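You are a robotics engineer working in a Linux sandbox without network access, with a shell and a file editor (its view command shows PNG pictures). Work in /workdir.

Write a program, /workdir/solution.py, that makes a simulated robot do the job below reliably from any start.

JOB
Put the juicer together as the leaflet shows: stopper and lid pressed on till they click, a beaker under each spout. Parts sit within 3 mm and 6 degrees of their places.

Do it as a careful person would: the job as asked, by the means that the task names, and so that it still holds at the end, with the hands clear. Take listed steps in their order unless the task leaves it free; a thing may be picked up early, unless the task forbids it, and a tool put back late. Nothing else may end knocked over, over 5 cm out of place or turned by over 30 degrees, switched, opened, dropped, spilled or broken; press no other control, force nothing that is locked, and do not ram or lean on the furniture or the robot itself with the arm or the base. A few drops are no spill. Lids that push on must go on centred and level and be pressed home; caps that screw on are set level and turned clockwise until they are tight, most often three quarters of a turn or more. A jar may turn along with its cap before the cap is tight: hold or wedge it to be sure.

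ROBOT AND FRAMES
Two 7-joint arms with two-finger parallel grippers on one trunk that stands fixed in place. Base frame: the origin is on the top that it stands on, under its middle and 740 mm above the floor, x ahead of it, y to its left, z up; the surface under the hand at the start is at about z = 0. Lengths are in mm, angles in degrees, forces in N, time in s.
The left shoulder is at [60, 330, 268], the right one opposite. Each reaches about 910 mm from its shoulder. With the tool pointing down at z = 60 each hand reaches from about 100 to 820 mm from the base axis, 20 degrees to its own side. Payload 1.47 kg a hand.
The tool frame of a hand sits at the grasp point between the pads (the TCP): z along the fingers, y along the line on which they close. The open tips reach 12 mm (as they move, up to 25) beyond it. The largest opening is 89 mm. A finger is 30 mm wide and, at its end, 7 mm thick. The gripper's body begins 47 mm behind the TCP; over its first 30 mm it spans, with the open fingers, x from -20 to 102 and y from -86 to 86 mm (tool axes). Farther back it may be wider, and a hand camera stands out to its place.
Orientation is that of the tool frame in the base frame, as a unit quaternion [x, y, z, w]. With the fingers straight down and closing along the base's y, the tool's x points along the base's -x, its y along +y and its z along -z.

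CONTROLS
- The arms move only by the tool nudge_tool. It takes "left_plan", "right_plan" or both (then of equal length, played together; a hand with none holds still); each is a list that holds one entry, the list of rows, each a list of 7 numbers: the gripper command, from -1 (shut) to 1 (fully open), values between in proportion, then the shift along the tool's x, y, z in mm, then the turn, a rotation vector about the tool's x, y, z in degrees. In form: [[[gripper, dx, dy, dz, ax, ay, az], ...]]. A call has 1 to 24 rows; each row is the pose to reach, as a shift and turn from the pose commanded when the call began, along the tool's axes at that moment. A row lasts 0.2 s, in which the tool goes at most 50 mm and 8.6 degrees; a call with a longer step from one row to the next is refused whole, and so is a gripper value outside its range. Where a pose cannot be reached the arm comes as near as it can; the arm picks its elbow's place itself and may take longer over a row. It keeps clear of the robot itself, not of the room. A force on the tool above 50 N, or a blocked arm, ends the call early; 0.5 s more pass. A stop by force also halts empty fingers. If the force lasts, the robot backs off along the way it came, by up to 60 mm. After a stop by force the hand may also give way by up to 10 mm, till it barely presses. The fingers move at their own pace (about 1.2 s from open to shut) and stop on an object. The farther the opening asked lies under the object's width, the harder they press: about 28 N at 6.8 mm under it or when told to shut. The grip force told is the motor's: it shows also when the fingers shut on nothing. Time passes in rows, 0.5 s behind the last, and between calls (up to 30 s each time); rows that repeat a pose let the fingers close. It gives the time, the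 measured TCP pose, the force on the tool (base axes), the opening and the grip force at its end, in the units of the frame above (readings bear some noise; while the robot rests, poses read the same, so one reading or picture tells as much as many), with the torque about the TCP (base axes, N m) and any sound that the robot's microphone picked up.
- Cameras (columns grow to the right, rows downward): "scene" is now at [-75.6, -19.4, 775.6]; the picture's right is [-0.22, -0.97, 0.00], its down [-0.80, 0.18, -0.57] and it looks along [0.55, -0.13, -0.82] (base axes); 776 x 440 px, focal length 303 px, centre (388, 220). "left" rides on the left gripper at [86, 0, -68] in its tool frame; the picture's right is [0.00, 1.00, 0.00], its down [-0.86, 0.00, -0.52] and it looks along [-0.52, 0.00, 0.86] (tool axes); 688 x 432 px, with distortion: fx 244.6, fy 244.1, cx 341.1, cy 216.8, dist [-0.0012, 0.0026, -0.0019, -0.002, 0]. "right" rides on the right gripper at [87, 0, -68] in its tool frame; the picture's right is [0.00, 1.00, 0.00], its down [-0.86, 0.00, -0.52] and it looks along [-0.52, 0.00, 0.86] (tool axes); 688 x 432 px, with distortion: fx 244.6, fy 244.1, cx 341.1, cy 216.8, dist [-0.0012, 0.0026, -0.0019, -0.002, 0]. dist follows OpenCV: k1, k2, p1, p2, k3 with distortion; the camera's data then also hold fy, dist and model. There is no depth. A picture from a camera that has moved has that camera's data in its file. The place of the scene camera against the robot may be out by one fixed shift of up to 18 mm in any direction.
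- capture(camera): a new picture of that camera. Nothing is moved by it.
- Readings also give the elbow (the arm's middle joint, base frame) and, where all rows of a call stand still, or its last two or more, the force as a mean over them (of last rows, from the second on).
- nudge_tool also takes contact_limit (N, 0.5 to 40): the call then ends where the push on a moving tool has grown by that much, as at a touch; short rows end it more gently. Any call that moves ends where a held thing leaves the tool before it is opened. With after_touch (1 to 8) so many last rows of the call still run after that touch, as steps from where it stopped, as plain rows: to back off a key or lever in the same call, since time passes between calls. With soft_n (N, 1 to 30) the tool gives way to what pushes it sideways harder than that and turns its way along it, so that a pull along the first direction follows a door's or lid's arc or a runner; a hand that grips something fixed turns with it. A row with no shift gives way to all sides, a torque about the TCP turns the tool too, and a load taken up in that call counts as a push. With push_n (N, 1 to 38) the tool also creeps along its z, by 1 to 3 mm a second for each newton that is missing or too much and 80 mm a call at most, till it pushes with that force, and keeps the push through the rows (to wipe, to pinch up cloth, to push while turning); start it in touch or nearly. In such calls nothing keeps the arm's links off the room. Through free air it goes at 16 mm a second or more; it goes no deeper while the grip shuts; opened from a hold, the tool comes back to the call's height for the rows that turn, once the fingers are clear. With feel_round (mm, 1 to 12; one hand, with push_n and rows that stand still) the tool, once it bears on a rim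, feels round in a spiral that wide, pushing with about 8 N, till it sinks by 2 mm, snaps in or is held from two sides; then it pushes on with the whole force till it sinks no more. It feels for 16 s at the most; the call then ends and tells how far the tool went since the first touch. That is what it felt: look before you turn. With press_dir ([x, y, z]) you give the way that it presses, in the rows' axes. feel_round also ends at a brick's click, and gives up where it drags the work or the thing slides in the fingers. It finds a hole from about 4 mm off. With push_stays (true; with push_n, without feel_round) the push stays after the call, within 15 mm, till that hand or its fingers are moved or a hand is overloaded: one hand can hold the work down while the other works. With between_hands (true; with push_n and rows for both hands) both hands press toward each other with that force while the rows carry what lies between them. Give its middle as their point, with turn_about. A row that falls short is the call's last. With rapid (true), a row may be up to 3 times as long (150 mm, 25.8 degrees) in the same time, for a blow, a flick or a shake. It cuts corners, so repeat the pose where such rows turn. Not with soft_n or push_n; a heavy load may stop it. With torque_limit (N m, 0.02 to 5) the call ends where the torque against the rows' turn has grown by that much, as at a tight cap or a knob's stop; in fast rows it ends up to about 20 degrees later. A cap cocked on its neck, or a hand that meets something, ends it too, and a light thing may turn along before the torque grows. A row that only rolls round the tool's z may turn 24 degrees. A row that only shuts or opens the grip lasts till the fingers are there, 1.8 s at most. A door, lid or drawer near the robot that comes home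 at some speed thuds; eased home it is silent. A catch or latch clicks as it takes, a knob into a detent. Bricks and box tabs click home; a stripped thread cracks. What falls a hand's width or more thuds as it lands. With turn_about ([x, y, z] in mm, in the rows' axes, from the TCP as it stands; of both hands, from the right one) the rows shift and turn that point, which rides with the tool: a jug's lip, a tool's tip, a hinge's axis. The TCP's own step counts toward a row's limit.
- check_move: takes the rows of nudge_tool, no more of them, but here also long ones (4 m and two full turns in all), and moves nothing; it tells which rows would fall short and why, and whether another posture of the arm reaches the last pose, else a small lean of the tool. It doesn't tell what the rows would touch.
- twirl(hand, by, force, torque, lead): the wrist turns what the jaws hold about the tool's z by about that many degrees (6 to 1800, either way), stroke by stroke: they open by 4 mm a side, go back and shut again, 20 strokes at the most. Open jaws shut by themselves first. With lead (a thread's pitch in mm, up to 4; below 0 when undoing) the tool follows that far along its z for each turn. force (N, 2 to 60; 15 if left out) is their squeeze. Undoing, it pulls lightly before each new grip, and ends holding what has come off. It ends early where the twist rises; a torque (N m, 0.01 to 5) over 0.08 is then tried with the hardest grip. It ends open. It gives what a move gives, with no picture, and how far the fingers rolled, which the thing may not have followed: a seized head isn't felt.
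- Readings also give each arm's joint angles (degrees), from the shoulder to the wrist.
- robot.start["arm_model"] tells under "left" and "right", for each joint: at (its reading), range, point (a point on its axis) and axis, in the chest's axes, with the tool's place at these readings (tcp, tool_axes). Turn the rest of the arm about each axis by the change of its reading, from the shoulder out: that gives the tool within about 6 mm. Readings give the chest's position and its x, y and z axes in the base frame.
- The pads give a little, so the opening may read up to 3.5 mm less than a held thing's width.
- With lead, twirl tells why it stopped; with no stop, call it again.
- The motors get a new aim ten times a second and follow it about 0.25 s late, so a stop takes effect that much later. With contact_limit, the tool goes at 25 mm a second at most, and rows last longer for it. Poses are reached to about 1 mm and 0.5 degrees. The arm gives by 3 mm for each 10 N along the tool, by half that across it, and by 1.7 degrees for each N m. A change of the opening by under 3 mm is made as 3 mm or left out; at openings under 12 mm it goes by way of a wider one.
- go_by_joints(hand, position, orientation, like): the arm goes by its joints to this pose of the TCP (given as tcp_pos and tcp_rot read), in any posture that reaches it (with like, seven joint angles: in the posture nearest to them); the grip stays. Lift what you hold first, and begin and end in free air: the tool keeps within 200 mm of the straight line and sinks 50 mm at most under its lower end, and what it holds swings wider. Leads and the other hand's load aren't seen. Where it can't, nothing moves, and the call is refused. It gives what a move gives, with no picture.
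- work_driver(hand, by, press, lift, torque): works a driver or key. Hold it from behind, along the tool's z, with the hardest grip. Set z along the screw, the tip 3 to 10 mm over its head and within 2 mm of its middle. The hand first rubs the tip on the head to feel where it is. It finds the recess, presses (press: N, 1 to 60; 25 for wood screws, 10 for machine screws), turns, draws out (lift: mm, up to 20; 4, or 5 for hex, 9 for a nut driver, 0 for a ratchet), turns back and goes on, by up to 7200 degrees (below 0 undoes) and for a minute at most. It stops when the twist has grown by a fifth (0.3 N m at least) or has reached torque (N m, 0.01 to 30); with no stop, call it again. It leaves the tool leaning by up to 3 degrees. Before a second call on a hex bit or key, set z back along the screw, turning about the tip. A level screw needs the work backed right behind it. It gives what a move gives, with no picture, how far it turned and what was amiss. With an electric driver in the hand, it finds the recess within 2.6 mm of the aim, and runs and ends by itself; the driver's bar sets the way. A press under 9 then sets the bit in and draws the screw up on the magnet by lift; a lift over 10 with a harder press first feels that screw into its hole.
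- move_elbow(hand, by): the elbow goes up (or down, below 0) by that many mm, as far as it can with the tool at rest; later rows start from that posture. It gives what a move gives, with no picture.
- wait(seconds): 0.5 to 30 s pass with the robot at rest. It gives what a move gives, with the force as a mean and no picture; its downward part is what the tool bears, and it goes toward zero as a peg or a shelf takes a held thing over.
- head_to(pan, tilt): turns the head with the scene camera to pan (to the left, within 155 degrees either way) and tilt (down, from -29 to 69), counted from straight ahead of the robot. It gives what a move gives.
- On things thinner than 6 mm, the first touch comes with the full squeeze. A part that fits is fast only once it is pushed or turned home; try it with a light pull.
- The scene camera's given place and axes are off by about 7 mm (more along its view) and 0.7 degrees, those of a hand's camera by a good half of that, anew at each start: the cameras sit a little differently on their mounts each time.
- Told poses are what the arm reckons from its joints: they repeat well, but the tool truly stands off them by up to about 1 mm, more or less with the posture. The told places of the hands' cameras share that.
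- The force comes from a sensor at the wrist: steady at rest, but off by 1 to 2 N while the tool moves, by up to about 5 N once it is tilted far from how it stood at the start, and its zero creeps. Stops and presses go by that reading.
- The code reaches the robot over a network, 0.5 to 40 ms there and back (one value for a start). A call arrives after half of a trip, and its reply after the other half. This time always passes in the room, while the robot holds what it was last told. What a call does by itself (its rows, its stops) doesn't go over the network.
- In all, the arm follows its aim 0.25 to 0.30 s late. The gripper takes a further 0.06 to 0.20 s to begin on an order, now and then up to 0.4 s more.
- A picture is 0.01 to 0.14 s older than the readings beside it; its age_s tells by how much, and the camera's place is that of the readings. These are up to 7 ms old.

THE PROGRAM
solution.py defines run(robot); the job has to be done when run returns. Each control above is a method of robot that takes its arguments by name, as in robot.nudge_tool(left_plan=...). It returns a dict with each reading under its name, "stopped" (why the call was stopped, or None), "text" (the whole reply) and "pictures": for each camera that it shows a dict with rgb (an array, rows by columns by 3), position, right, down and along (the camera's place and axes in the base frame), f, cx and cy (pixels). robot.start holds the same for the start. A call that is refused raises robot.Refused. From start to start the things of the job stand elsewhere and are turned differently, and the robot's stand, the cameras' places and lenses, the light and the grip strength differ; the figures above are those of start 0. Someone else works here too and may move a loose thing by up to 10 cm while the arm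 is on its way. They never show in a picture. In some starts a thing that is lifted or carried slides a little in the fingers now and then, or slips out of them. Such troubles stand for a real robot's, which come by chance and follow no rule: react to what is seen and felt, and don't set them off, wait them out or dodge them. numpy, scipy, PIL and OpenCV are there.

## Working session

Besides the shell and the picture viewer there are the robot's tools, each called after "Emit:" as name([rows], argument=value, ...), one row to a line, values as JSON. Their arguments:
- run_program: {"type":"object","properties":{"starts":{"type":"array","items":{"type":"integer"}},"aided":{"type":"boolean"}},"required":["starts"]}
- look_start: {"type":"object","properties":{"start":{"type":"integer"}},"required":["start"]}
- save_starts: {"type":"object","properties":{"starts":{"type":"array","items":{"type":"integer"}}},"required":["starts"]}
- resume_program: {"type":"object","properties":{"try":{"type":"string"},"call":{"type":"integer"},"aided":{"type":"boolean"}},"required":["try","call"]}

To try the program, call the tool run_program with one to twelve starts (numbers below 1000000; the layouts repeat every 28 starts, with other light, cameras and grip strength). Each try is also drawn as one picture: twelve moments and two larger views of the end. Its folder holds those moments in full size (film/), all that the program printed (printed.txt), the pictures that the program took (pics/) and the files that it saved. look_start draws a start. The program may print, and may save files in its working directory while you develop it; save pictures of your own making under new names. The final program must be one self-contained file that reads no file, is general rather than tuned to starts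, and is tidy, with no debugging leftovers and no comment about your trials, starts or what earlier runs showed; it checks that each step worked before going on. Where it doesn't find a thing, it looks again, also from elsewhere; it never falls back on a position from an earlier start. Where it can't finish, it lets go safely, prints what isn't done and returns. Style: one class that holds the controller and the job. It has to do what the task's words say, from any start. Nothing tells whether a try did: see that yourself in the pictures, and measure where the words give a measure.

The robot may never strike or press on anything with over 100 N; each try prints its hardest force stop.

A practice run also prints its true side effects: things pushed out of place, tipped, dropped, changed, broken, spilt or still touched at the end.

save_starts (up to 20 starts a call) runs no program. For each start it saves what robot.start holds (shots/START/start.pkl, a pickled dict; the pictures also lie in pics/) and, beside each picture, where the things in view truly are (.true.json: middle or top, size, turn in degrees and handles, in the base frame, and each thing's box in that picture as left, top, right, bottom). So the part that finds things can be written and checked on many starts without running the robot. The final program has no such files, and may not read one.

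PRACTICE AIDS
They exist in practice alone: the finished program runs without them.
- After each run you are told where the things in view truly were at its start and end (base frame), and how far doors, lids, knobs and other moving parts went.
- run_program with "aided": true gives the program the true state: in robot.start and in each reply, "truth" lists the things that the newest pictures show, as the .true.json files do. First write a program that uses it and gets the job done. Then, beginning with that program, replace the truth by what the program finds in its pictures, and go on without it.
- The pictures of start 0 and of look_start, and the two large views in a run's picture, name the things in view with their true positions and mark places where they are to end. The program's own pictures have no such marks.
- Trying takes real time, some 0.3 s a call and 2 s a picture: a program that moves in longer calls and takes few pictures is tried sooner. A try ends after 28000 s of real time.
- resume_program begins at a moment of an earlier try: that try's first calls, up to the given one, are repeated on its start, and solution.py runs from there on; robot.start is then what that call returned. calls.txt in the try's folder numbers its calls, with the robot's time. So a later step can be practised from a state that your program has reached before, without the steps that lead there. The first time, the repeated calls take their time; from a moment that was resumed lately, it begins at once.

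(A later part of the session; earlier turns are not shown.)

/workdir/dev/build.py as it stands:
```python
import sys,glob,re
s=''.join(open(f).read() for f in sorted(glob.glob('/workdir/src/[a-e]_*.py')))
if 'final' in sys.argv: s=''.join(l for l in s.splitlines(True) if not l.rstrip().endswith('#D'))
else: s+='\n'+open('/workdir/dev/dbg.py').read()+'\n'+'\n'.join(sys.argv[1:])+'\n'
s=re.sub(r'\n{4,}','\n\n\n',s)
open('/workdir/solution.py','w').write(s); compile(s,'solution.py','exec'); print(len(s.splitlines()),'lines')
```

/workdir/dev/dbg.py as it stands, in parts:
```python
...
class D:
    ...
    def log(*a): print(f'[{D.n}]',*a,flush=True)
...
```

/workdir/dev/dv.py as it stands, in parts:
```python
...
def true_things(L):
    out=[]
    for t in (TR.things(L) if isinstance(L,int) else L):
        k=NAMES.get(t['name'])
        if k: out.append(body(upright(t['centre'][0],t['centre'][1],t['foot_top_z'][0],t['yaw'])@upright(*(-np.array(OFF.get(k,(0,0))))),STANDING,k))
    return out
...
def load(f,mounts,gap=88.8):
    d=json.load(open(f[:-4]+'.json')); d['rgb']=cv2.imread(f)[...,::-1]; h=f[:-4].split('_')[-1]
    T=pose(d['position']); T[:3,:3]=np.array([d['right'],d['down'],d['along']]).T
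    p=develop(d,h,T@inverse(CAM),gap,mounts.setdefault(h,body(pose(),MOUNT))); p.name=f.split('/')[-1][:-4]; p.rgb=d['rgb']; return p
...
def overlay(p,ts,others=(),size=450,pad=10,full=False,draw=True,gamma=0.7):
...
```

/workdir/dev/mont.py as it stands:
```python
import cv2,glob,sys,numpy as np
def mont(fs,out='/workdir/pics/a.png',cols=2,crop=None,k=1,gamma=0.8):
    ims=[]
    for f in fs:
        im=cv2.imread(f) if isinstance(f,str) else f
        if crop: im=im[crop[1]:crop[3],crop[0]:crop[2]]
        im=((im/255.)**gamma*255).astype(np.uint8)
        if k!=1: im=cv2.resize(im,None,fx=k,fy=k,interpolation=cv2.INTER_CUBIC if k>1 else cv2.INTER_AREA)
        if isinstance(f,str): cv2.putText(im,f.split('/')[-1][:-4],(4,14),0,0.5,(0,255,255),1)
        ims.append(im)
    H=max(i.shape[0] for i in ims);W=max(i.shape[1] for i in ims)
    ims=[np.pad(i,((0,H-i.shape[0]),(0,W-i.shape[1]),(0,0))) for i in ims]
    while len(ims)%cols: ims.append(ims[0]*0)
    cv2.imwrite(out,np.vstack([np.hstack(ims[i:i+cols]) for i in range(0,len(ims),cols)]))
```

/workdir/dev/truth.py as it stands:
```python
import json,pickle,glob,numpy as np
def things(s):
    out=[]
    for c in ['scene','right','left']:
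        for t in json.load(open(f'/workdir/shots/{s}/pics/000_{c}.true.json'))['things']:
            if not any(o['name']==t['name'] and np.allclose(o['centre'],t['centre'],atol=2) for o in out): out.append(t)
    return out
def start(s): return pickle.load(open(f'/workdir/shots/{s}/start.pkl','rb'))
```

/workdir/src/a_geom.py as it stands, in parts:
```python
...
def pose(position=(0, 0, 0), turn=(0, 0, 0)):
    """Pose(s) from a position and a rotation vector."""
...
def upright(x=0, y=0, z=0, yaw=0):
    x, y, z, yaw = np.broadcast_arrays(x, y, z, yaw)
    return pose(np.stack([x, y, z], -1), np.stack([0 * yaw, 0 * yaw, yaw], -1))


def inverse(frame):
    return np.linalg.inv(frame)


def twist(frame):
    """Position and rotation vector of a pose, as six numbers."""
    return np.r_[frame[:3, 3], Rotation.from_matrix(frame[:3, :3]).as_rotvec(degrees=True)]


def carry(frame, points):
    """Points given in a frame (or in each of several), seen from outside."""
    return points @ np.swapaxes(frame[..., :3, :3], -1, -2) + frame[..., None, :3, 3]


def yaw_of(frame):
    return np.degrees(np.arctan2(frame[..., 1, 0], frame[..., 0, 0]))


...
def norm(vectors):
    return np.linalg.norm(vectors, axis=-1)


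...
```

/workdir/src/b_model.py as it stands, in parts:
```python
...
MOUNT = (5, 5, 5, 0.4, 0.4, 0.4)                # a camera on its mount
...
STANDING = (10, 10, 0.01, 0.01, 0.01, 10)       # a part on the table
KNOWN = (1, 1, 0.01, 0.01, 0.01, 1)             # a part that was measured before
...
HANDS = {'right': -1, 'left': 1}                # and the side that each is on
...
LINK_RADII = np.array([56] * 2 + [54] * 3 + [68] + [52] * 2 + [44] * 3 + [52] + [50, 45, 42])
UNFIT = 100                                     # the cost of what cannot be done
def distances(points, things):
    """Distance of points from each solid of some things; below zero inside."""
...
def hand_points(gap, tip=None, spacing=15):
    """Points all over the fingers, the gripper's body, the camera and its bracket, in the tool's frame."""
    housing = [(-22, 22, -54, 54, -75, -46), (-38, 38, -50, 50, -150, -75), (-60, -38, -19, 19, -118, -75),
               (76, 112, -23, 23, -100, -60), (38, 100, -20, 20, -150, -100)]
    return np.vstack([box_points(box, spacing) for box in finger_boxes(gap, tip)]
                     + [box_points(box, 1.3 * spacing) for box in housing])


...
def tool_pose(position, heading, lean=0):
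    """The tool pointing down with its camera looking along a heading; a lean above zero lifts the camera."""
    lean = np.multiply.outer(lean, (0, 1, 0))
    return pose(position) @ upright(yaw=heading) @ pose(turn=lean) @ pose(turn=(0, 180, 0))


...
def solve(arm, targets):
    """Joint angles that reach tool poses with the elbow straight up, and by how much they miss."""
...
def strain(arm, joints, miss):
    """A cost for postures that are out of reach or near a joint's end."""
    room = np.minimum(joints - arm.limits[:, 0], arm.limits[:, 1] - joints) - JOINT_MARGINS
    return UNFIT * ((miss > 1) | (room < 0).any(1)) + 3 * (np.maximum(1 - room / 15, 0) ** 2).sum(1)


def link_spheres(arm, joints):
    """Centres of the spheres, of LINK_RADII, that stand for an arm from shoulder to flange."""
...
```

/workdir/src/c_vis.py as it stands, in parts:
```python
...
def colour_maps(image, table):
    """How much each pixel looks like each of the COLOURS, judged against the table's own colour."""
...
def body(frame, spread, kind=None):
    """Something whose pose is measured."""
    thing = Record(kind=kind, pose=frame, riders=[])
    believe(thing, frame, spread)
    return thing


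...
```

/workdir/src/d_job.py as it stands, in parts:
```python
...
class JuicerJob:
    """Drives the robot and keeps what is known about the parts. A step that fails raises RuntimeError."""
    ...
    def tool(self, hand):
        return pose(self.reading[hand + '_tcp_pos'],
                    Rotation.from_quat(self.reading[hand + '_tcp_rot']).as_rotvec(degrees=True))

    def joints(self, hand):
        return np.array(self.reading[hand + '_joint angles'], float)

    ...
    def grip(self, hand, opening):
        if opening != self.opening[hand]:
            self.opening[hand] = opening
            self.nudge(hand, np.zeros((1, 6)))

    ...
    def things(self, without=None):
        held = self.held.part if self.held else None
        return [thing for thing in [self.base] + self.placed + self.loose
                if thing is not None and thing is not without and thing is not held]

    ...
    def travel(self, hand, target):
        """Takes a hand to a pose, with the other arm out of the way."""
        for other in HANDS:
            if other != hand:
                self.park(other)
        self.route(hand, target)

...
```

```bash
cd /workdir; cat > dev/exp_self.py <<'E'
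def run(robot):
    j=JuicerJob(robot); rng=np.random.default_rng(int(abs(robot.start['left_tcp_pos'][0])*10)); out=[]
    shell=hand_points(60)
    for hand,side in HANDS.items():
        j.grip(hand,60)
        j.travel(hand,tool_pose((380,side*100,380),0)); arm=j.arms[hand]
        other='left' if hand=='right' else 'right'
        N=6000
        T=tool_pose(np.c_[rng.uniform(-20,330,N),rng.uniform(-520,520,N),rng.uniform(40,380,N)],rng.uniform(0,360,N),rng.choice([0,0,15,-15,30,-30,45,-45],N))
        q,m=solve(arm,T); ok=strain(arm,q,m)<UNFIT; T,q=T[ok],q[ok]
        P=carry(T,shell); S=link_spheres(arm,q)
        dh=distances(P.reshape(-1,3),j.fixtures).reshape(3,len(T),-1).min(2).min(0)
        da=(distances(S[:,5:].reshape(-1,3),j.fixtures).reshape(3,len(T),-1)-LINK_RADII[5:]).min(2).min(0)
        d=np.minimum(dh,da); pick=np.flatnonzero((d>-15)&(d<110))[:230]
        for i in pick:
            high=T[i].copy(); high[:3,3]=[380,np.clip(T[i][1,3],-300,300),380]
            rows=[[0.35,*twist(inverse(j.aim[hand])@X)] for X in (high,T[i])]
            try: r=robot.check_move(**{hand+'_plan':[rows]})['text']
            except robot.Refused as e: r='REF '+str(e)
            out.append((hand,T[i],q[i],dh[i],da[i],r,j.joints(other)))
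    pickle.dump((out,j.arms),open('self.pkl','wb'))
    for o in out[:6]: print(o[0],o[1][:3,3],o[3],o[4],o[5])
E
python3 dev/build.py "$(cat dev/exp_self.py)"
```

```text
1458 lines
```

Emit:
run_program(starts=[47])

```text
start 47: the program ran to its end; ended at 30 s after 470 calls; force stops 0; side effects: none; picture: runs/011_start47/film.png
truly, at the start (base frame, mm): juicer base middle [321.0, -116.0, 99.0], turned -24.0 degrees; juicer bowl middle [236.0, -414.0, 31.0], turned 84.0 degrees; wiper cage middle [248.0, 83.0, 36.0], turned -173.0 degrees; strainer middle [480.0, 87.0, 43.0], turned 170.0 degrees; auger middle [186.0, 216.0, 49.0], turned 172.0 degrees; pusher middle [282.0, 284.0, 39.0], turned 90.0 degrees; beaker middle [375.0, 136.0, 50.0], turned -77.0 degrees; beaker middle [485.0, -633.0, 50.0], turned -82.0 degrees; spout stopper middle [532.0, -200.0, 13.0], turned 130.0 degrees; juicer lid middle [455.0, -453.0, 58.0], turned -58.0 degrees; stopper holder middle [483.0, -290.0, 8.0], turned -90.0 degrees; leaflet middle [649.0, 177.0, 133.0], turned -90.0 degrees; empty kale pouch middle [428.0, 370.0, 60.0], turned 0.0 degrees; empty carrot pouch middle [293.0, 370.0, 60.0], turned 0.0 degrees; empty carrot pouch middle [428.0, 455.0, 60.0], turned 0.0 degrees
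truly, at the end (base frame, mm): juicer base middle [321.0, -116.0, 99.0], turned -24.0 degrees; juicer bowl middle [236.0, -414.0, 31.0], turned 84.0 degrees; wiper cage middle [248.0, 83.0, 36.0], turned -173.0 degrees; strainer middle [480.0, 87.0, 43.0], turned 170.0 degrees; auger middle [186.0, 216.0, 49.0], turned 172.0 degrees; pusher middle [282.0, 284.0, 39.0], turned 90.0 degrees; beaker middle [375.0, 136.0, 50.0], turned -77.0 degrees; beaker middle [485.0, -633.0, 50.0], turned -82.0 degrees; spout stopper middle [532.0, -200.0, 13.0], turned 130.0 degrees; juicer lid middle [455.0, -453.0, 58.0], turned -58.0 degrees; leaflet middle [649.0, 177.0, 133.0], turned -90.0 degrees; empty kale pouch middle [428.0, 370.0, 60.0], turned 0.0 degrees; empty carrot pouch middle [293.0, 370.0, 60.0], turned 0.0 degrees; small croquette middle [223.0, -792.0, 17.0], turned -90.0 degrees; small croquette middle [143.0, -792.0, 17.0], turned -90.0 degrees
[1] route left 0.0 0 0
[3] route right 0.3 1 0
[6] route right 0.0 0 0
[8] route left 0.0 0 0
right [ 170.  -173.6  184.1] 75.45567 104.696044921875 right hand would fall short: row 1, 2 (row 1: the arm would meet the robot's body; short by 17.0 mm and 28.0 degrees; another posture of the arm reaches the last pose)
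right [172.1  -2.6  65.5] 50.404854 51.473541259765625 every row is in reach
right [322.5 119.4 374. ] 155.6168 107.43034362792969 every row is in reach
right [131.8  30.3  99.1] 42.554283 62.40132141113281 right hand would fall short: row 1 (row 1: the arm is stretched; short by 18.0 mm and 15.0 degrees; another posture of the arm reaches the last pose)
right [ 134.4 -230.   186.2] 30.072968 45.382110595703125 every row is in reach
right [  41.5 -408.2  202.8] -11.024887 40.739959716796875 right hand would fall short: row 2 (row 2: the arm would meet the robot's body; short by 137.0 mm and 0.0 degrees; no clear posture reaches the last pose from here)
```

```bash
cd /workdir; cat > dev/t9.py <<'E'
from dv import *
import re,collections
out,arms=pickle.load(open('/workdir/runs/011_start47/self.pkl','rb'))
def cls(r):
    if 'every row' in r: return 'ok'
    if 'no clear posture' in r: return 'NO'
    if 'another posture' in r: return 'alt'
    return 'other'
print(collections.Counter(cls(o[5]) for o in out))
print(collections.Counter(re.sub(r'[\d.]+ (mm|deg)','',o[5]) for o in out).most_common(12))
fx=[body(upright(), KNOWN, 'post')]+[body(upright(*a.points[0,:2]),KNOWN,'column') for a in arms.values()]
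shell=hand_points(60); rows=[]
for h,T,q,dh,da,r,qo in out:
    P=carry(T,shell); S=link_spheres(arms[h],q[None])[0]; o='left' if h=='right' else 'right'
    own,oth=(1,2) if h=='right' else (2,1)
    D1=distances(P,fx).min(1); D2=(distances(S[5:],fx)-LINK_RADII[5:]).min(1)
    So=link_spheres(arms[o],np.array(qo)[None])[0]
    d_o=min((norm(P[:,None]-So)-LINK_RADII).min(),(norm(S[:,None]-So)-LINK_RADII-LINK_RADII[:,None]).min())
    d_s=min((norm(P[:,None]-S[:5])-LINK_RADII[:5]).min(),(norm(S[10:,None]-S[:5])-LINK_RADII[:5]-LINK_RADII[10:,None]).min())
    rows.append((cls(r),h,T[:3,3],np.array([min(D1[0],D2[0]),min(D1[own],D2[own]),min(D1[oth],D2[oth]),d_o,d_s]),q,r))
print('post own other otherarm self')
for c in ('NO','ok'):
    R=sorted([r for r in rows if r[0]==c],key=lambda r:r[3].min())
    for r in (R[-22:] if c=='NO' else R[:22]): print(c,r[1][0],r[2].round(),r[3].round(),r[4].round())
E
python3 dev/t9.py
```

```text
Counter({'ok': 172, 'NO': 154, 'alt': 134})
[('every row is in reach', 172), ('right hand would fall short: row 1, 2 (row 1: joint 1, 7 at its end (1 is at the shoulder); short by  and rees; another posture of the arm reaches the last pose)', 24), ('left hand would fall short: row 1, 2 (row 1: joint 1, 7 at its end (1 is at the shoulder); short by  and rees; another posture of the arm reaches the last pose)', 21), ("left hand would fall short: row 1, 2 (row 1: the arm would meet the robot's body; short by  and rees; another posture of the arm reaches the last pose)", 20), ('left hand would fall short: row 1, 2 (row 1: the arm is stretched; short by  and rees; no clear posture reaches the last pose from here)', 18), ("right hand would fall short: row 1, 2 (row 1: the arm would meet the robot's body; short by  and rees; another posture of the arm reaches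 the last pose)", 17), ('left hand would fall short: row 2 (row 2: the arm would meet the other arm; short by  and rees; no clear posture reaches the last pose from here)', 17), ('right hand would fall short: row 1, 2 (row 1: the arm is stretched; short by  and rees; no clear posture reaches the last pose from here)', 13), ('right hand would fall short: row 1, 2 (row 1: the arm is stretched; short by  and rees; another posture of the arm reaches the last pose)', 12), ("left hand would fall short: row 2 (row 2: the arm would meet the robot's body; short by  and rees; no clear posture reaches the last pose from here)", 10), ("right hand would fall short: row 2 (row 2: the arm would meet the robot's body; short by  and rees; no clear posture reaches the last pose from here)", 8), ('right hand would fall short: row 2 (row 2: the arm would meet the other arm; short by  and rees; no clear posture reaches the last pose from here)', 7)]
post own other otherarm self
NO l [ 241. -219.   58.] [ 66. 239.  36.  14. 313.] [ 76.  39.   0.  89. -13.  62. -42.]
NO l [ 66. 424.  63.] [121.  14. 526. 340.  52.] [-75. -34.   0. 177.  -5.  67.  -6.]
NO r [140. 217. 282.] [ 38. 268.  78.  14. 264.] [ 82.  15.   0.  89.   0.  76. -12.]
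NO l [ 213. -231.  236.] [123. 268.  87.  16. 305.] [  79.   16.    0.   99.  -15.   59. -113.]
NO r [298. 306. 223.] [ 72. 239.  77.  17. 273.] [  74.   39.    0.   65.  -15.   70. -110.]
NO l [  45. -166.  268.] [ 34. 277.  84.  20. 294.] [110.   6.   0. 111. -46.  77. 115.]
NO l [ 217. -290.  197.] [102. 255.  69.  21. 312.] [ 73.  26.   0.  90.  13.  53. 129.]
NO r [205. 286. 308.] [ 57. 243. 101.  22. 273.] [ 77.  36.   0.  53.   0.  91. 141.]
NO r [129. 158. 191.] [ 35. 277.  64.  25. 243.] [  82.    7.    0.  115.    0.   58. -116.]
NO l [ 196. -206.  138.] [112. 262.  67.  25. 300.] [  76.   21.    0.  105.   -0.   54. -119.]
NO r [136. 287. 375.] [ 83. 239. 144.  26. 271.] [ 71.  39.   0.  41.  30. 103.  86.]
NO r [328. 326. 150.] [ 83. 246.  87.  26. 261.] [ 72.  34.   0.  95. -65.  28. -89.]
NO r [194. 293. 150.] [ 92. 251.  56.  27. 261.] [70. 30.  0. 94. 37. 51. 87.]
NO l [ 254. -309.  228.] [121. 263.  85.  28. 302.] [ 73.  20.   0. 103.   6.  27. -10.]
NO r [251. 241. 160.] [ 60. 256.  86.  30. 259.] [ 76.  25.   0.  97. -17.  54.  80.]
NO r [201. 204. 188.] [ 69. 265.  95.  34. 256.] [ 75.  18.   0. 101.   0.  61. 121.]
NO l [ 273. -318.  203.] [116. 259.  77.  36. 299.] [  70.   23.    0.  106.  -59.   13. -110.]
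NO l [ 186. -122.  270.] [ 53. 232.  96.  38. 268.] [ 77.  44.   0.  49.  -6. 131.  -8.]
NO r [168. 369. 380.] [ 71. 261. 147.  40. 269.] [ 74.  21.   0.  81.  39.  48. -60.]
NO l [ 197. -211.  253.] [128. 267. 103.  47. 310.] [76. 16.  0. 92. -0. 72. 85.]
NO r [109. 132. 226.] [ 49. 275.  94.  47. 253.] [  80.    9.    0.  105.    9.   78. -147.]
NO r [130. 135. 267.] [ 66. 259. 114.  48. 269.] [ 75.  23.   0.  80.  11. 105.  23.]
ok l [244.  -1. 196.] [ 20. 257.  -1. -26. 241.] [ 84.  -3.   0. 132. -42.  76. -47.]
ok l [103. -91. 239.] [ -2. 279.  96. -21. 258.] [  84.   -9.    0.  125.   -0.   64. -153.]
ok l [ 62. 121. 110.] [-14.  84. 184. 172.  57.] [ 89. -49.   0. 176.   0.  53.  76.]
ok l [135.  51. 262.] [-13. 171. 197. 102. 131.] [109. -39.   0. 153. -45.  80. 114.]
ok r [168. -10. 281.] [-11. 243. 225. 106. 208.] [ 90. -19.   0. 130. -27.  84. -58.]
ok l [107.  28. 196.] [ -9. 201.  64.   4. 196.] [ 88. -22.   0. 143. -11.  70. -39.]
ok l [ 15. 226. 335.] [ -3. 107. 488. 210.  37.] [ 113.  -73.    0.  145.    0.  108. -124.]
ok r [ 81.  22. 276.] [ -2. 253. 218. 115. 215.] [ 87. -24.   0. 133.   0.  72. -66.]
ok l [ 88.  13. 112.] [ -1. 117. 206. 201.  80.] [ 81. -29.   0. 171.  55.  23. -90.]
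ok l [  5. 139. 281.] [  0. 119. 310.  79.  67.] [ 87. -62.   0. 154.  15.  88. -88.]
ok r [ 137. -139.  230.] [  0. 108. 320. 213.  77.] [ 95. -41.   0. 153. -22.  89. -45.]
ok l [ 68.  14. 138.] [  1. 119. 195. 198.  72.] [ 83. -37.   0. 173.  44.  27. -75.]
ok l [ 147. -189.  124.] [ 53. 272.   2.  25. 270.] [ 82.  11.   0. 126. -15.  31.  42.]
ok r [ 204. -148.   59.] [  2. 107. 278. 252. 118.] [ 84.  -6.   0. 162. -45.  60. -24.]
ok r [ 163. -244.  271.] [172.  58. 463. 386.   5.] [ 10. -78.   0. 159.  15. 101. -96.]
ok l [ 56.  90. 314.] [  6. 171. 339. 157. 105.] [121. -52.   0. 148. -30.  89. 100.]
ok l [-12. 211. 301.] [ 99.  85. 382. 259.   6.] [  56.  -57.    0.  153.   30.  119. -136.]
ok l [ 89.  58. 309.] [  7. 204. 274.  61. 165.] [  77.  -29.    0.  129.    7.   93. -152.]
ok r [ 156. -202.  296.] [ 93.  95. 420. 311.   7.] [121. -63.   0. 157. -35. 115. -55.]
ok l [ 88. 499. 184.] [200.  33. 552. 398.   8.] [-20. -61.   0. 174. -36.  95. -50.]
ok r [ 194. -171.  195.] [  8.  88. 323. 225.  67.] [ 90. -34.   0. 158. -33.  88. -39.]
ok l [258. 463. 236.] [  9. 114. 387. 226.  66.] [ -78.  -62.    0.  169.   45.   82. -107.]
```

```bash
cd /workdir; cat >> dev/t9.py <<'E'
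print('-----')
R=sorted([r for r in rows if r[0]=='NO' and r[3][3]>55],key=lambda r:r[3].min())
print(len(R))
for r in R[-14:]: print(r[1][0],r[2].round(),r[3].round(),r[4].round(),r[5][24:90])
for k,name in enumerate('post own other otherarm self'.split()):
    print(name)
    for lo,hi in ((-30,0),(0,10),(10,20),(20,30),(30,40),(40,50),(50,70),(70,100)):
        sel=[r for r in rows if lo<=r[3][k]<hi and np.delete(r[3],[k] if k not in(2,3) else [2,3]).min()>(45 if k else 50)]
        print('   ',lo,hi,collections.Counter(r[0] for r in sel))
for x,y in ((225,616),(200,780),(60,800),(150,850),(300,800)):
    print(x,y,solve(arms['left'],tool_pose((x,y,420),150)[None])[0].round())
E
python3 dev/t9.py | sed -n '/-----/,$p'
```

```text
-----
44
l [120. 404. 138.] [ 24. -10. 375. 224.   4.] [-93. -63.   0. 176.  15.  93.  28.] rt: row 2 (row 2: joint 2, 7 at its end (1 is at the shoulder); sh
r [ 103. -288.  228.] [197.   1. 462. 396.  -9.] [ 51. -81.   0. 164.  -1. 112.  -6.] ort: row 2 (row 2: the arm would meet the robot's body; short by 5
r [ 151. -412.  197.] [264.  13. 567. 469.  -4.] [ 15. -50.   0. 166. -24. 103. 149.] ort: row 2 (row 2: the arm would meet the robot's body; short by 2
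l [123. 422. 194.] [ 44.  21. 346. 263.  -4.] [-56. -90.   0. 173.   0.  98. -42.] rt: row 1, 2 (row 1: the arm would meet the robot's body; short by
r [  24. -445.  207.] [ 62.  23. 302. 235.  -3.] [-107.  -86.    0.  170.   -0.   96.  -93.] ort: row 1, 2 (row 1: the arm would meet the robot's body; short b
l [ -4. 457. 199.] [ -2.  32. 319. 201.   6.] [-92. -75.   0. 170. -14.  91. -67.] rt: row 1, 2 (row 1: the arm would meet the robot's body; short by
l [133. 301. 262.] [241.  35. 517. 465.  -2.] [ 11. -41.   0. 149.   3. 117.   5.] rt: row 2 (row 2: the arm would meet the robot's body; short by 27
r [ -15. -264.  277.] [149.  48. 467. 375.   1.] [139. -83.   0. 157.  -0. 106.  94.] ort: row 2 (row 2: the arm would meet the robot's body; short by 1
r [  30. -404.  291.] [179.  58. 476. 346.   2.] [-134.  -57.    0.  148.    7.  118.   14.] ort: row 2 (row 2: joint 2, 7 at its end (1 is at the shoulder); s
l [158. 412. 194.] [124.  21. 427. 322.   3.] [-40. -85.   0. 172.   0.  93. -83.] rt: row 2 (row 2: the arm would meet the robot's body; short by 39
l [ 28. 420. 112.] [167.   5. 499. 348.  37.] [-130.  -48.    0.  174.    8.   83.   13.] rt: row 2 (row 2: joint 2, 7 at its end (1 is at the shoulder); sh
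l [138. 423. 190.] [ 72.  56. 375. 280.   9.] [-50. -87.   0. 173.   0.  94.   3.] rt: row 1, 2 (row 1: the arm would meet the robot's body; short by
r [  44. -398.  224.] [118.  10. 493. 322.   9.] [-108.  -41.    0.  156.    1.  111.    2.] ort: row 1, 2 (row 1: joint 2, 7 at its end (1 is at the shoulder)
l [ 66. 424.  63.] [121.  14. 526. 340.  52.] [-75. -34.   0. 177.  -5.  67.  -6.] rt: row 1, 2 (row 1: the arm would meet the robot's body; short by
post
    -30 0 Counter({'ok': 5, 'alt': 3, 'NO': 2})
    0 10 Counter({'ok': 9, 'alt': 5})
    10 20 Counter({'ok': 8, 'alt': 1})
    20 30 Counter({'ok': 7, 'alt': 4})
    30 40 Counter({'ok': 10, 'alt': 2})
    40 50 Counter({'ok': 12, 'alt': 3})
    50 70 Counter({'ok': 12, 'alt': 11})
    70 100 Counter({'ok': 34, 'alt': 30})
own
    -30 0 Counter()
    0 10 Counter()
    10 20 Counter({'NO': 1})
    20 30 Counter({'ok': 1})
    30 40 Counter({'alt': 3, 'ok': 1})
    40 50 Counter({'ok': 2, 'alt': 2})
    50 70 Counter({'ok': 4, 'alt': 2})
    70 100 Counter({'ok': 17, 'alt': 16})
other
    -30 0 Counter({'NO': 3, 'alt': 1})
    0 10 Counter({'NO': 1, 'ok': 1})
    10 20 Counter({'NO': 3})
    20 30 Counter({'NO': 3, 'alt': 1})
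    30 40 Counter({'NO': 8, 'alt': 3})
    40 50 Counter({'NO': 2})
    50 70 Counter({'NO': 10, 'alt': 7, 'ok': 1})
    70 100 Counter({'NO': 16, 'alt': 8, 'ok': 4})
otherarm
    -30 0 Counter({'NO': 15})
    0 10 Counter({'NO': 3, 'alt': 2})
    10 20 Counter({'NO': 3, 'alt': 1})
    20 30 Counter({'NO': 7, 'alt': 3, 'ok': 2})
    30 40 Counter({'NO': 4, 'alt': 4})
    40 50 Counter({'NO': 4, 'alt': 4, 'ok': 2})
    50 70 Counter({'ok': 9, 'alt': 8})
    70 100 Counter({'alt': 11, 'ok': 8})
self
    -30 0 Counter({'NO': 7, 'alt': 1})
    0 10 Counter({'ok': 4, 'NO': 3, 'alt': 1})
    10 20 Counter({'alt': 3, 'ok': 3})
    20 30 Counter({'ok': 5, 'alt': 5})
    30 40 Counter({'ok': 4, 'alt': 2})
    40 50 Counter({'ok': 3, 'alt': 1})
    50 70 Counter({'ok': 15, 'alt': 9})
    70 100 Counter({'alt': 18, 'ok': 14})
225 616 [[-60. -25.   0. 110.   0.  96. -90.]]
200 780 [[ -73.    2.    0.   83.   -0.   95. -103.]]
60 800 [[ -90.    1.    0.   84.   -0.   95. -120.]]
150 850 [[ -80.   15.    0.   67.   -0.   99. -110.]]
300 800 [[-63.  15.   0.  67.  -0.  99. -93.]]
```

```bash
cd /workdir; cat >> dev/dv.py <<'E'
def runpic(run,n):
    """picture n of a debug run with its logged state"""
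    P,L=pickle.load(open(f'/workdir/runs/{run}/log.pkl','rb')); e=[p for p in P if p['n']==n][0]
    M={e['hand']:body(e['mount'],MOUNT)}; p=load(f'/workdir/runs/{run}/pics/{n:03d}_{e["hand"]}.png',M,e['gap']); p.tool=e['tool']; p.e=e
    if e['table'] is not None: p.colours=colour_maps(p.image,e['table'])
    p.things=[body(f,STANDING,k) for k,f in e['things']]; p.name=run[3:]+' '+p.name
    return p
E
cat > dev/t10.py <<'E'
from dv import *
ims=[]
for run,n in (('010_start0',153),('010_start0',203),('010_start0',244)):
    p=runpic(run,n); k,place,pinch=p.e['held']; t=body(p.tool@place,KNOWN,k)
    ims+=[overlay(p,[t],size=560,draw=False,pad=25),overlay(p,[t],size=560,pad=25)]
mont(ims,cols=2,gamma=0.8)
E
python3 dev/t10.py
```

```text
Traceback (most recent call last):
  File "/workdir/dev/t10.py", line 4, in <module>
    p=runpic(run,n); k,place,pinch=p.e['held']; t=body(p.tool@place,KNOWN,k)
  File "/workdir/dev/dv.py", line 39, in runpic
    M={e['hand']:body(e['mount'],MOUNT)}; p=load(f'/workdir/runs/{run}/pics/{n:03d}_{e["hand"]}.png',M,e['gap']); p.tool=e['tool']; p.e=e
                                            ~~~~^^^^^^^^^^^^^^^^^^^^^^^^^^^^^^^^^^^^^^^^^^^^^^^^^^^^^^^^^^^^^^^^
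  File "/workdir/dev/dv.py", line 17, in load
    d=json.load(open(f[:-4]+'.json')); d['rgb']=cv2.imread(f)[...,::-1]; h=f[:-4].split('_')[-1]
                ~~~~^^^^^^^^^^^^^^^^
FileNotFoundError: [Errno 2] No such file or directory: '/workdir/runs/010_start0/pics/153_right.json'
```

View /workdir/pics/a.png

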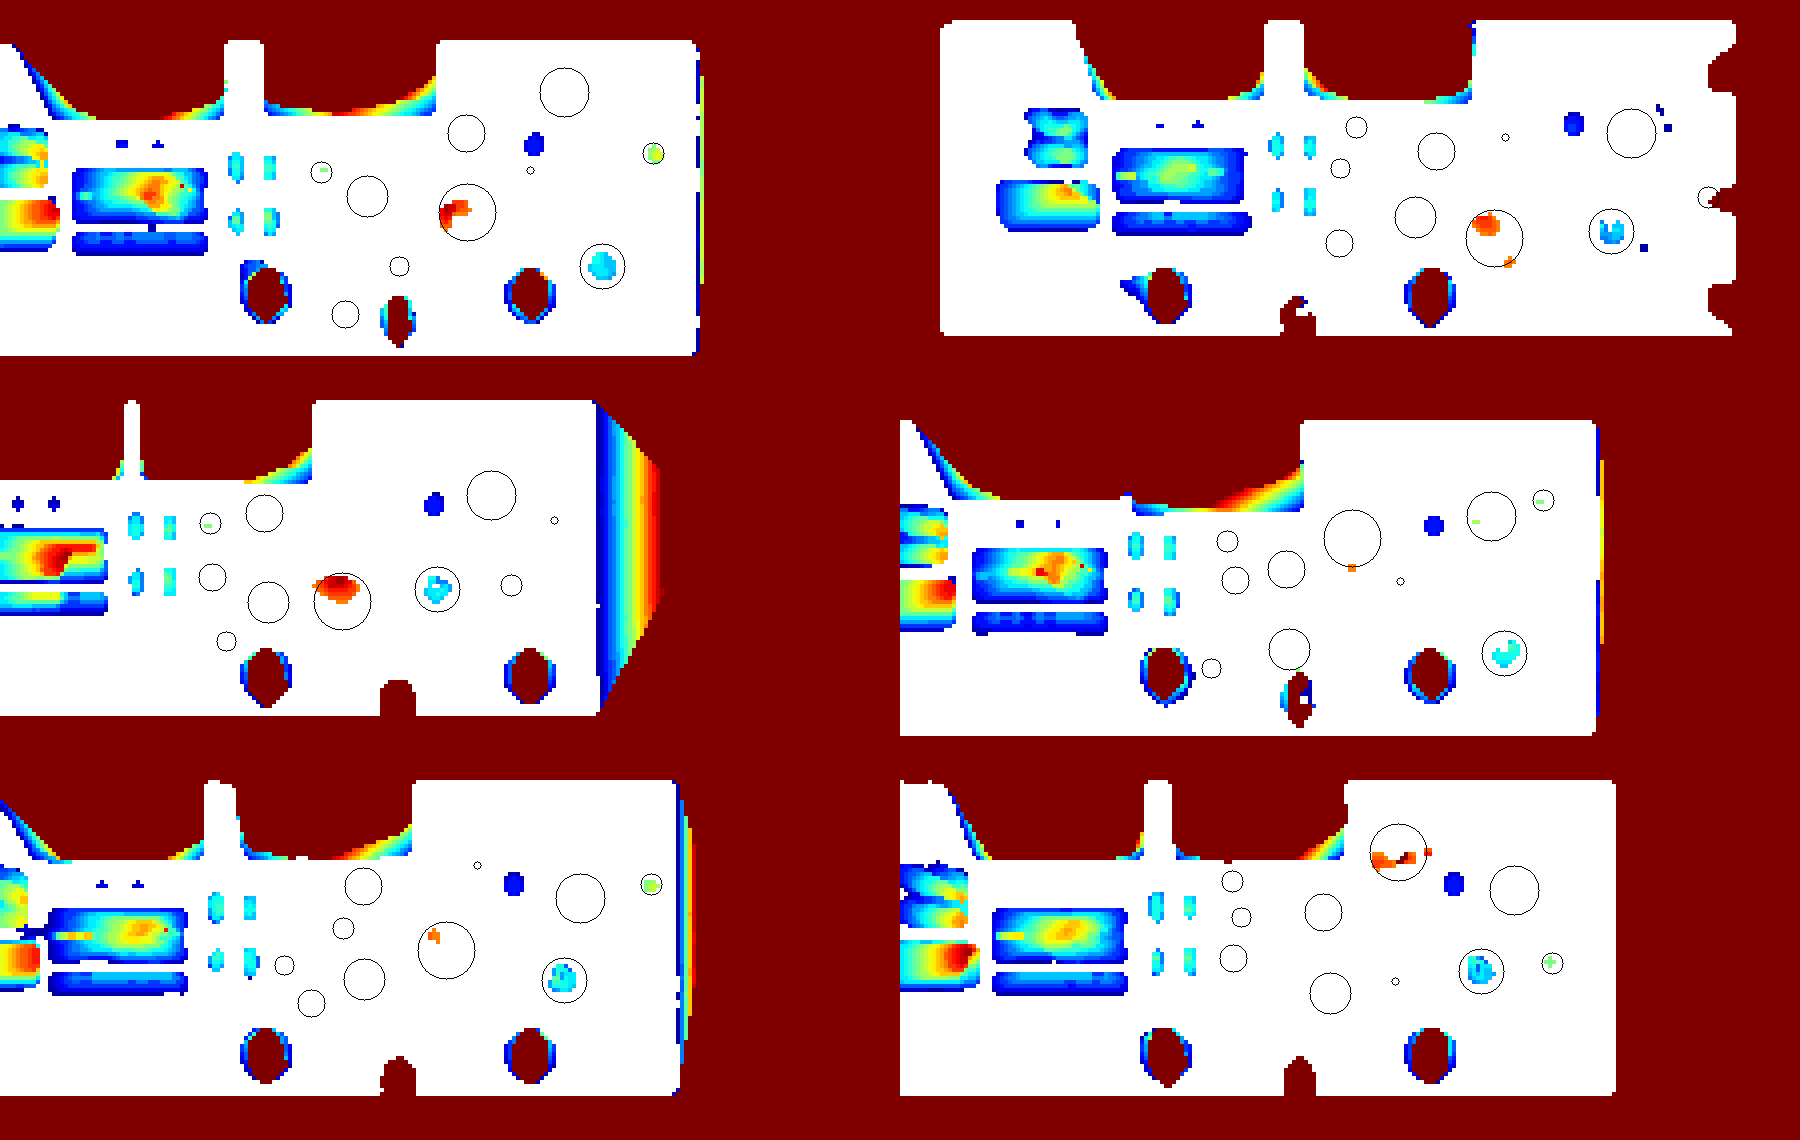

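```bash
cd /workdir; ls runs/010_start0/pics | grep png | tr '\n' ' '; echo; ls runs/010_start47/pics | grep png | tr '\n' ' '; echo;  ls runs/010_start41/pics | grep png | tr '\n' ' '; du -sh runs; df -h . | tail -1
```

```text
000_left.png 000_right.png 000_scene.png 005_right.png 007_right.png 009_right.png 012_right.png 014_right.png 016_right.png 023_left.png 025_left.png 027_left.png 030_left.png 032_left.png 034_left.png 041_right.png 045_right.png 052_right.png 056_right.png 058_right.png 067_right.png 072_right.png 076_right.png 082_right.png 087_right.png 107_right.png 112_right.png 115_right.png 122_right.png 126_right.png 135_right.png 140_right.png 143_right.png 149_right.png 154_right.png 163_right.png 167_right.png 171_right.png 177_right.png 182_right.png 188_right.png 195_right.png 201_right.png 208_right.png 210_right.png 219_right.png 222_right.png 225_right.png 232_right.png 236_right.png 245_right.png 261_right.png 266_right.png 269_right.png 276_right.png 283_right.png 287_right.png 290_right.png 292_right.png 294_right.png 296_right.png 298_right.png 300_right.png 303_right.png 310_left.png 314_left.png 317_left.png 320_left.png 322_left.png 324_left.png 329_right.png 331_right.png 334_right.png 336_right.png 338_right.png 340_right.png 347_left.png 352_left.png 355_left.png 357_left.png 359_left.png 361_left.png 367_right.png 369_right.png 371_right.png 373_right.png 375_right.png 377_right.png 385_left.png 389_left.png 392_left.png 394_left.png 396_left.png 398_left.png 404_right.png 406_right.png 408_right.png 410_right.png 412_right.png 414_right.png 422_left.png 426_left.png 429_left.png 431_left.png 433_left.png 435_left.png 441_right.png 443_right.png 445_right.png 447_right.png 449_right.png 451_right.png 458_left.png 463_left.png 466_left.png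 468_left.png 470_left.png 472_left.png 477_right.png 479_right.png 481_right.png 484_right.png 486_right.png 488_right.png 495_left.png 499_left.png 502_left.png 504_left.png 506_left.png 509_left.png 514_right.png 516_right.png 518_right.png 520_right.png 522_right.png 524_right.png 532_left.png 536_left.png 539_left.png 541_left.png 543_left.png 545_left.png 550_right.png 552_right.png 554_right.png 557_right.png 559_right.png 561_right.png 568_left.png 572_left.png 575_left.png 577_left.png 579_left.png 581_left.png 587_right.png 589_right.png 591_right.png 593_right.png 595_right.png 597_right.png 604_left.png 608_left.png 611_left.png 613_left.png 616_left.png 618_left.png 
000_left.png 000_right.png 000_scene.png 007_right.png 009_right.png 011_right.png 014_right.png 016_right.png 018_right.png 025_left.png 027_left.png 029_left.png 032_left.png 034_left.png 036_left.png 040_left.png 044_left.png 051_left.png 053_left.png 054_left.png 055_left.png 056_left.png 057_left.png 058_left.png 061_left.png 073_left.png 077_left.png 084_left.png 088_left.png 097_left.png 107_right.png 111_right.png 117_right.png 121_right.png 137_right.png 143_right.png 146_right.png 153_right.png 157_right.png 166_right.png 171_right.png 174_right.png 181_right.png 184_right.png 193_right.png 
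000_left.png 000_right.png 000_scene.png 005_right.png 007_right.png 009_right.png 012_right.png 014_right.png 016_right.png 023_left.png 026_left.png 028_left.png 031_left.png 033_left.png 035_left.png 044_right.png 048_right.png 053_right.png 057_right.png 064_right.png 069_right.png 078_right.png 089_left.png 093_left.png 099_left.png 104_left.png 106_left.png 127_left.png 139_right.png 142_right.png 149_right.png 152_right.png 161_right.png 166_right.png 169_right.png 176_right.png 180_right.png 189_right.png 194_right.png 197_right.png 203_right.png 208_right.png 214_right.png 221_right.png 227_right.png 234_right.png 240_right.png 247_right.png 251_right.png 258_right.png 264_right.png 270_right.png 277_right.png 283_right.png 290_right.png 292_right.png 298_right.png 305_right.png 311_right.png 317_right.png 324_right.png 330_right.png 334_right.png 341_right.png 347_right.png 353_right.png 360_right.png 366_right.png 372_right.png 377_right.png 383_right.png 389_right.png 395_right.png 402_right.png 408_right.png 414_right.png 416_right.png 423_right.png 429_right.png 435_right.png 442_right.png 448_right.png 464_left.png 468_left.png 470_left.png 472_left.png 480_right.png 483_right.png 486_right.png 490_right.png 493_right.png 495_right.png 500_left.png 502_left.png 505_left.png 508_left.png 510_left.png 512_left.png 520_right.png 523_right.png 530_right.png 534_right.png 542_right.png 545_right.png 548_right.png 554_right.png 559_right.png 567_right.png 581_right.png 590_left.png 593_left.png 599_left.png 602_left.png 608_left.png 614_left.png 623_left.png 632_right.png 635_right.png 641_right.png 644_right.png 646_right.png 657_right.png 276M	runs
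/dev/vda        252G  3.1G   79G   4% /
```

```bash
cd /workdir; python3 - <<'E'
s=open('dev/dv.py').read()
s=s.replace("""e=[p for p in P if p['n']==n][0]""","""i=[p['n'] for p in P].index(n); e=P[i]; f=sorted(glob.glob(f'/workdir/runs/{run}/pics/*.png'),key=lambda f:int(f.split('/')[-1].split('_')[0]))[3+i]""")
s=s.replace("""load(f'/workdir/runs/{run}/pics/{n:03d}_{e["hand"]}.png',M,e['gap'])""","load(f,M,e['gap'])").replace("p.name=run[3:]+' '+p.name","p.name=run[4:]+f' [{n}]'")
open('dev/dv.py','w').write(s)
E
python3 dev/t10.py
```

```text
(no output)
```

View /workdir/pics/a.png

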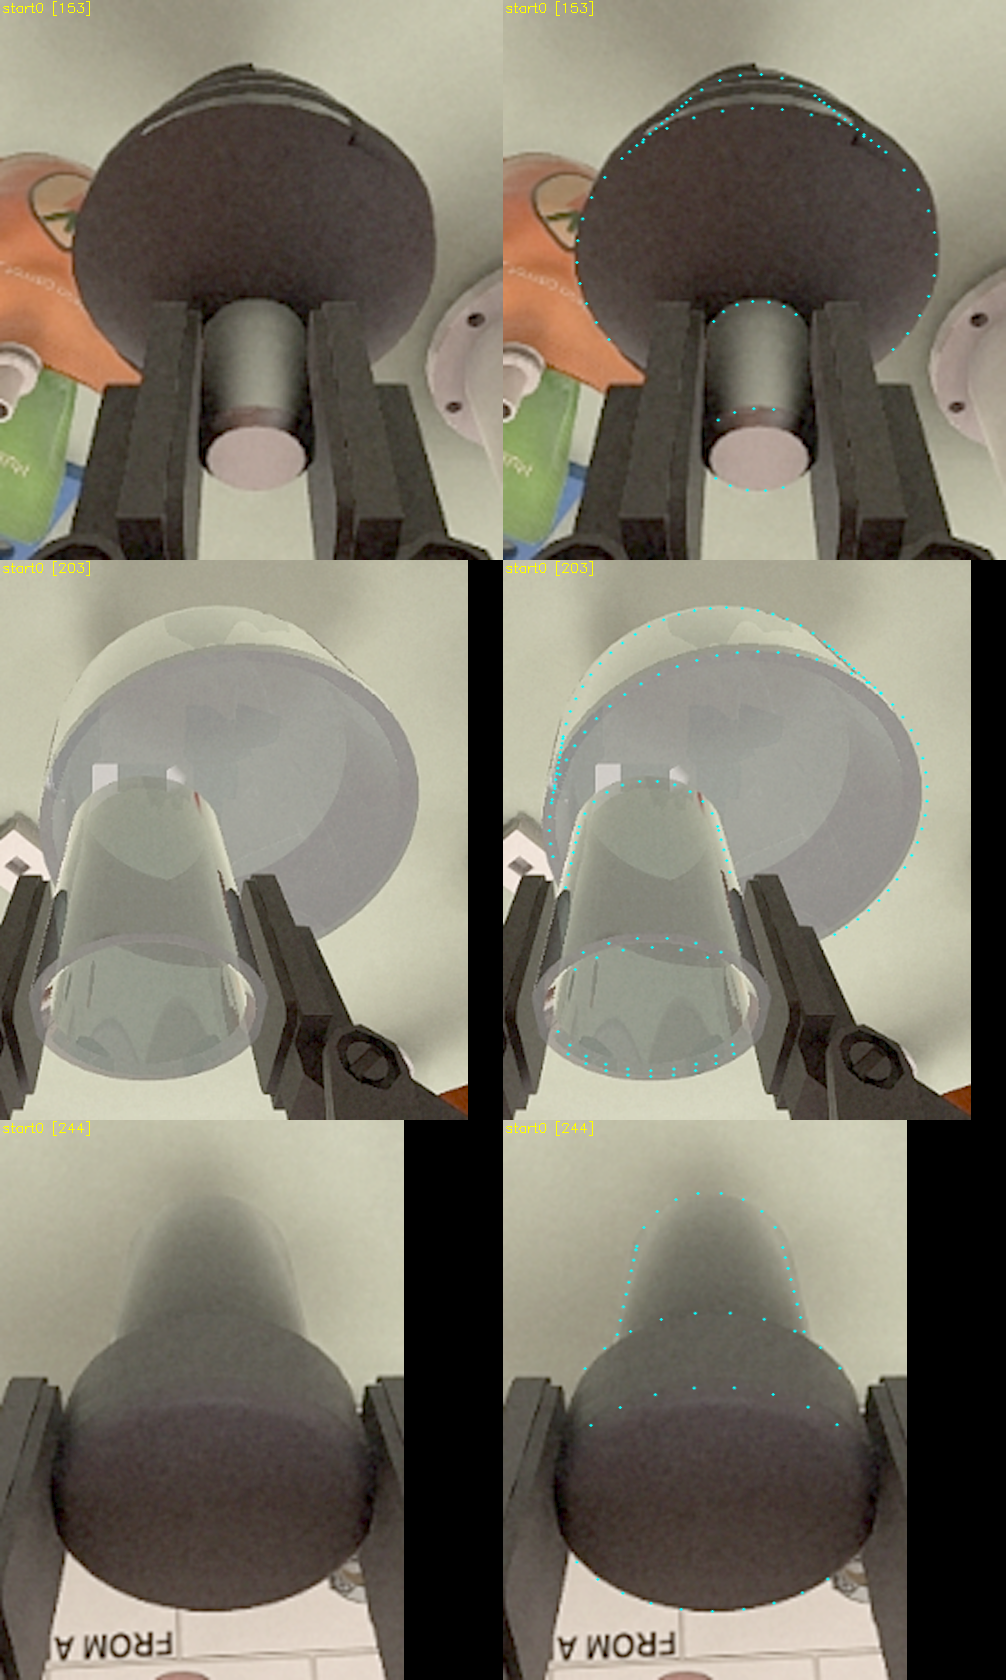

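```bash
cd /workdir; sed -n '/== done survey/,/carry bowl/p' runs/010_start41/printed.txt | cut -c1-190 | sed 's/np.float64//g; s/np.int64//g'; sed -n '/== done pusher/,/sits beaker/p' runs/010_start41/printed.txt | cut -c1-190 | sed 's/np.float64//g; s/np.int64//g'; grep -h "track base" runs/010_start41/printed.txt | wc -l;  python3 - <<'E'
import sys; sys.path.insert(0,'dev')
from dv import *
for run,L in (('010_start0',0),('010_start41',13),('010_start47',19)):
    P,_=pickle.load(open(f'runs/{run}/log.pkl','rb')); t=[t for t in true_things(L) if t.kind=='base'][0]
    print(run,t.pose[:2,3],yaw_of(t.pose),[x['yaw'] for x in TR.things(L) if x['name']=='juicer base'])
    print(np.array([yaw_of(f[1])-yaw_of(t.pose) for p in P for f in p.get('fits',[]) if f[0]=='base'])[np.r_[0:12,-8:0]] if run!='010_start47' else '')
E
```

```text
[29] == done survey clock 48.4 real 100 cpu 28
[29] plan bowl ((0.8593346058612221), 'right', ((1), (1), (12))) [  0.1 200.3] [0. 0.]
[30] route left 6.3 2 1
[34] route right 0.0 0 0
[36] track bowl r fit 0.68 w 1626 [ 0.1  1.  -0.  -0.  -0.  -0.1]
[39] track bowl r fit 0.03 w 1542 [ 3.9  3.  -0.  -0.  -0.   1.4]
[40] recognise bowl [((0.66), array([  51., -467.])), ((0.16), array([  17., -360.])), ((0.05), array([   4., -432.])), ((0.15), array([  46., -313.])
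[40] plan bowl ((6.50378575758462), 'right', ((1), (1), (11))) [  5.8 100. ] [0. 0.]
[40] route right 1.0 0 3
[43] track bowl r fit 0.65 w 1654 [ 0.6 -0.3 -0.  -0.  -0.   0.1]
[46] track bowl r fit 0.62 w 1661 [-0.1  0.1  0.  -0.  -0.  -0. ]
[52] held bowl gap 6.1 steady 0.47 [-0.8 -0.1 -0.   0.4 -0.1  0.7] slid 0.64 [ 0.4 -0.   0.3  1.2 -0.2 -0.3] SLID
[52] carry bowl 0.1 way 0 turn 0
[573] == done pusher clock 890.0 real 1326 cpu 79
[573] plan beaker ((6.837055918790874), 'right', ((3), (0), (0))) [0.  0.2] [4.  7.1]
[574] route left 165.1 2 1
[578] route right 0.9 0 3
[582] track beaker r fit 0.84 w 606 [-0.5  0.4 -0.  -0.  -0.   0.4]
[585] track beaker r fit 0.64 w 583 [-0.7  0.1 -0.  -0.  -0.  -4.6]
[591] held beaker gap 56.5 steady 0.89 [ 0.9  0.3 -0.2  0.1 -0.1 -0. ] slid 0.89 [ 1.3  0.3 -0.3  0.   0.  -0.3] 
[591] carry beaker 3.9 way 2 turn 210
[591] route right 2.7 3 0
[594] held beaker gap 56.5 steady 0.93 [-0.  -0.1  0.1 -0.1  0.2  0. ] slid 0.92 [-2.1  0.   1.  -0.1 -0.9 -0. ] 
[594] track base+ r fit 0.65 w 1189 [ 0.1  0.1  0.   0.  -0.   0.3]
[596] held beaker gap 56.5 steady 0.93 [ 0.  -0.1  0.2 -0.1 -0.1  0. ] slid 0.94 [ 4.6 -0.4  2.   0.1  5.1 -0.1] 
[596] track base+ r fit 0.53 w 750 [-0.6  0.8  0.   0.  -0.   0.8]
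[602] set beaker aside (0, 0) short 0.1 [0.2, 0.1, 1.7] []
[606] track base+ r fit 0.67 w 1926 [ 0.6 -0.5  0.  -0.  -0.  -1.3]
[606] track beaker r fit 0.69 w 507 [-0.7  0.5  0.  -0.  -0.   0.9]
[606] sits beaker True [ 0.2  3.  -0. ] tilt 0.0 turn 0.1
27
010_start0 [ 527.16 -142.58] 73.0 [73.0]
[ 0.18  0.17  0.13  0.26  0.21  0.41  0.28  0.17  0.08  0.31  0.2   0.18  0.18  0.22  0.25  0.21  0.15  0.88  0.64 -0.04]
010_start41 [ 400.4  -135.09] 89.00000000000001 [89.0]
[-0.16 -0.06  0.18  0.21 -0.36 -0.08 -0.   -0.13 -0.16 -0.48 -0.53 -0.45 -0.91 -0.08  0.    0.05  0.08  0.42  1.18 -0.1 ]
010_start47 [ 318.8  -120.93] -24.0 [-24.0]
```

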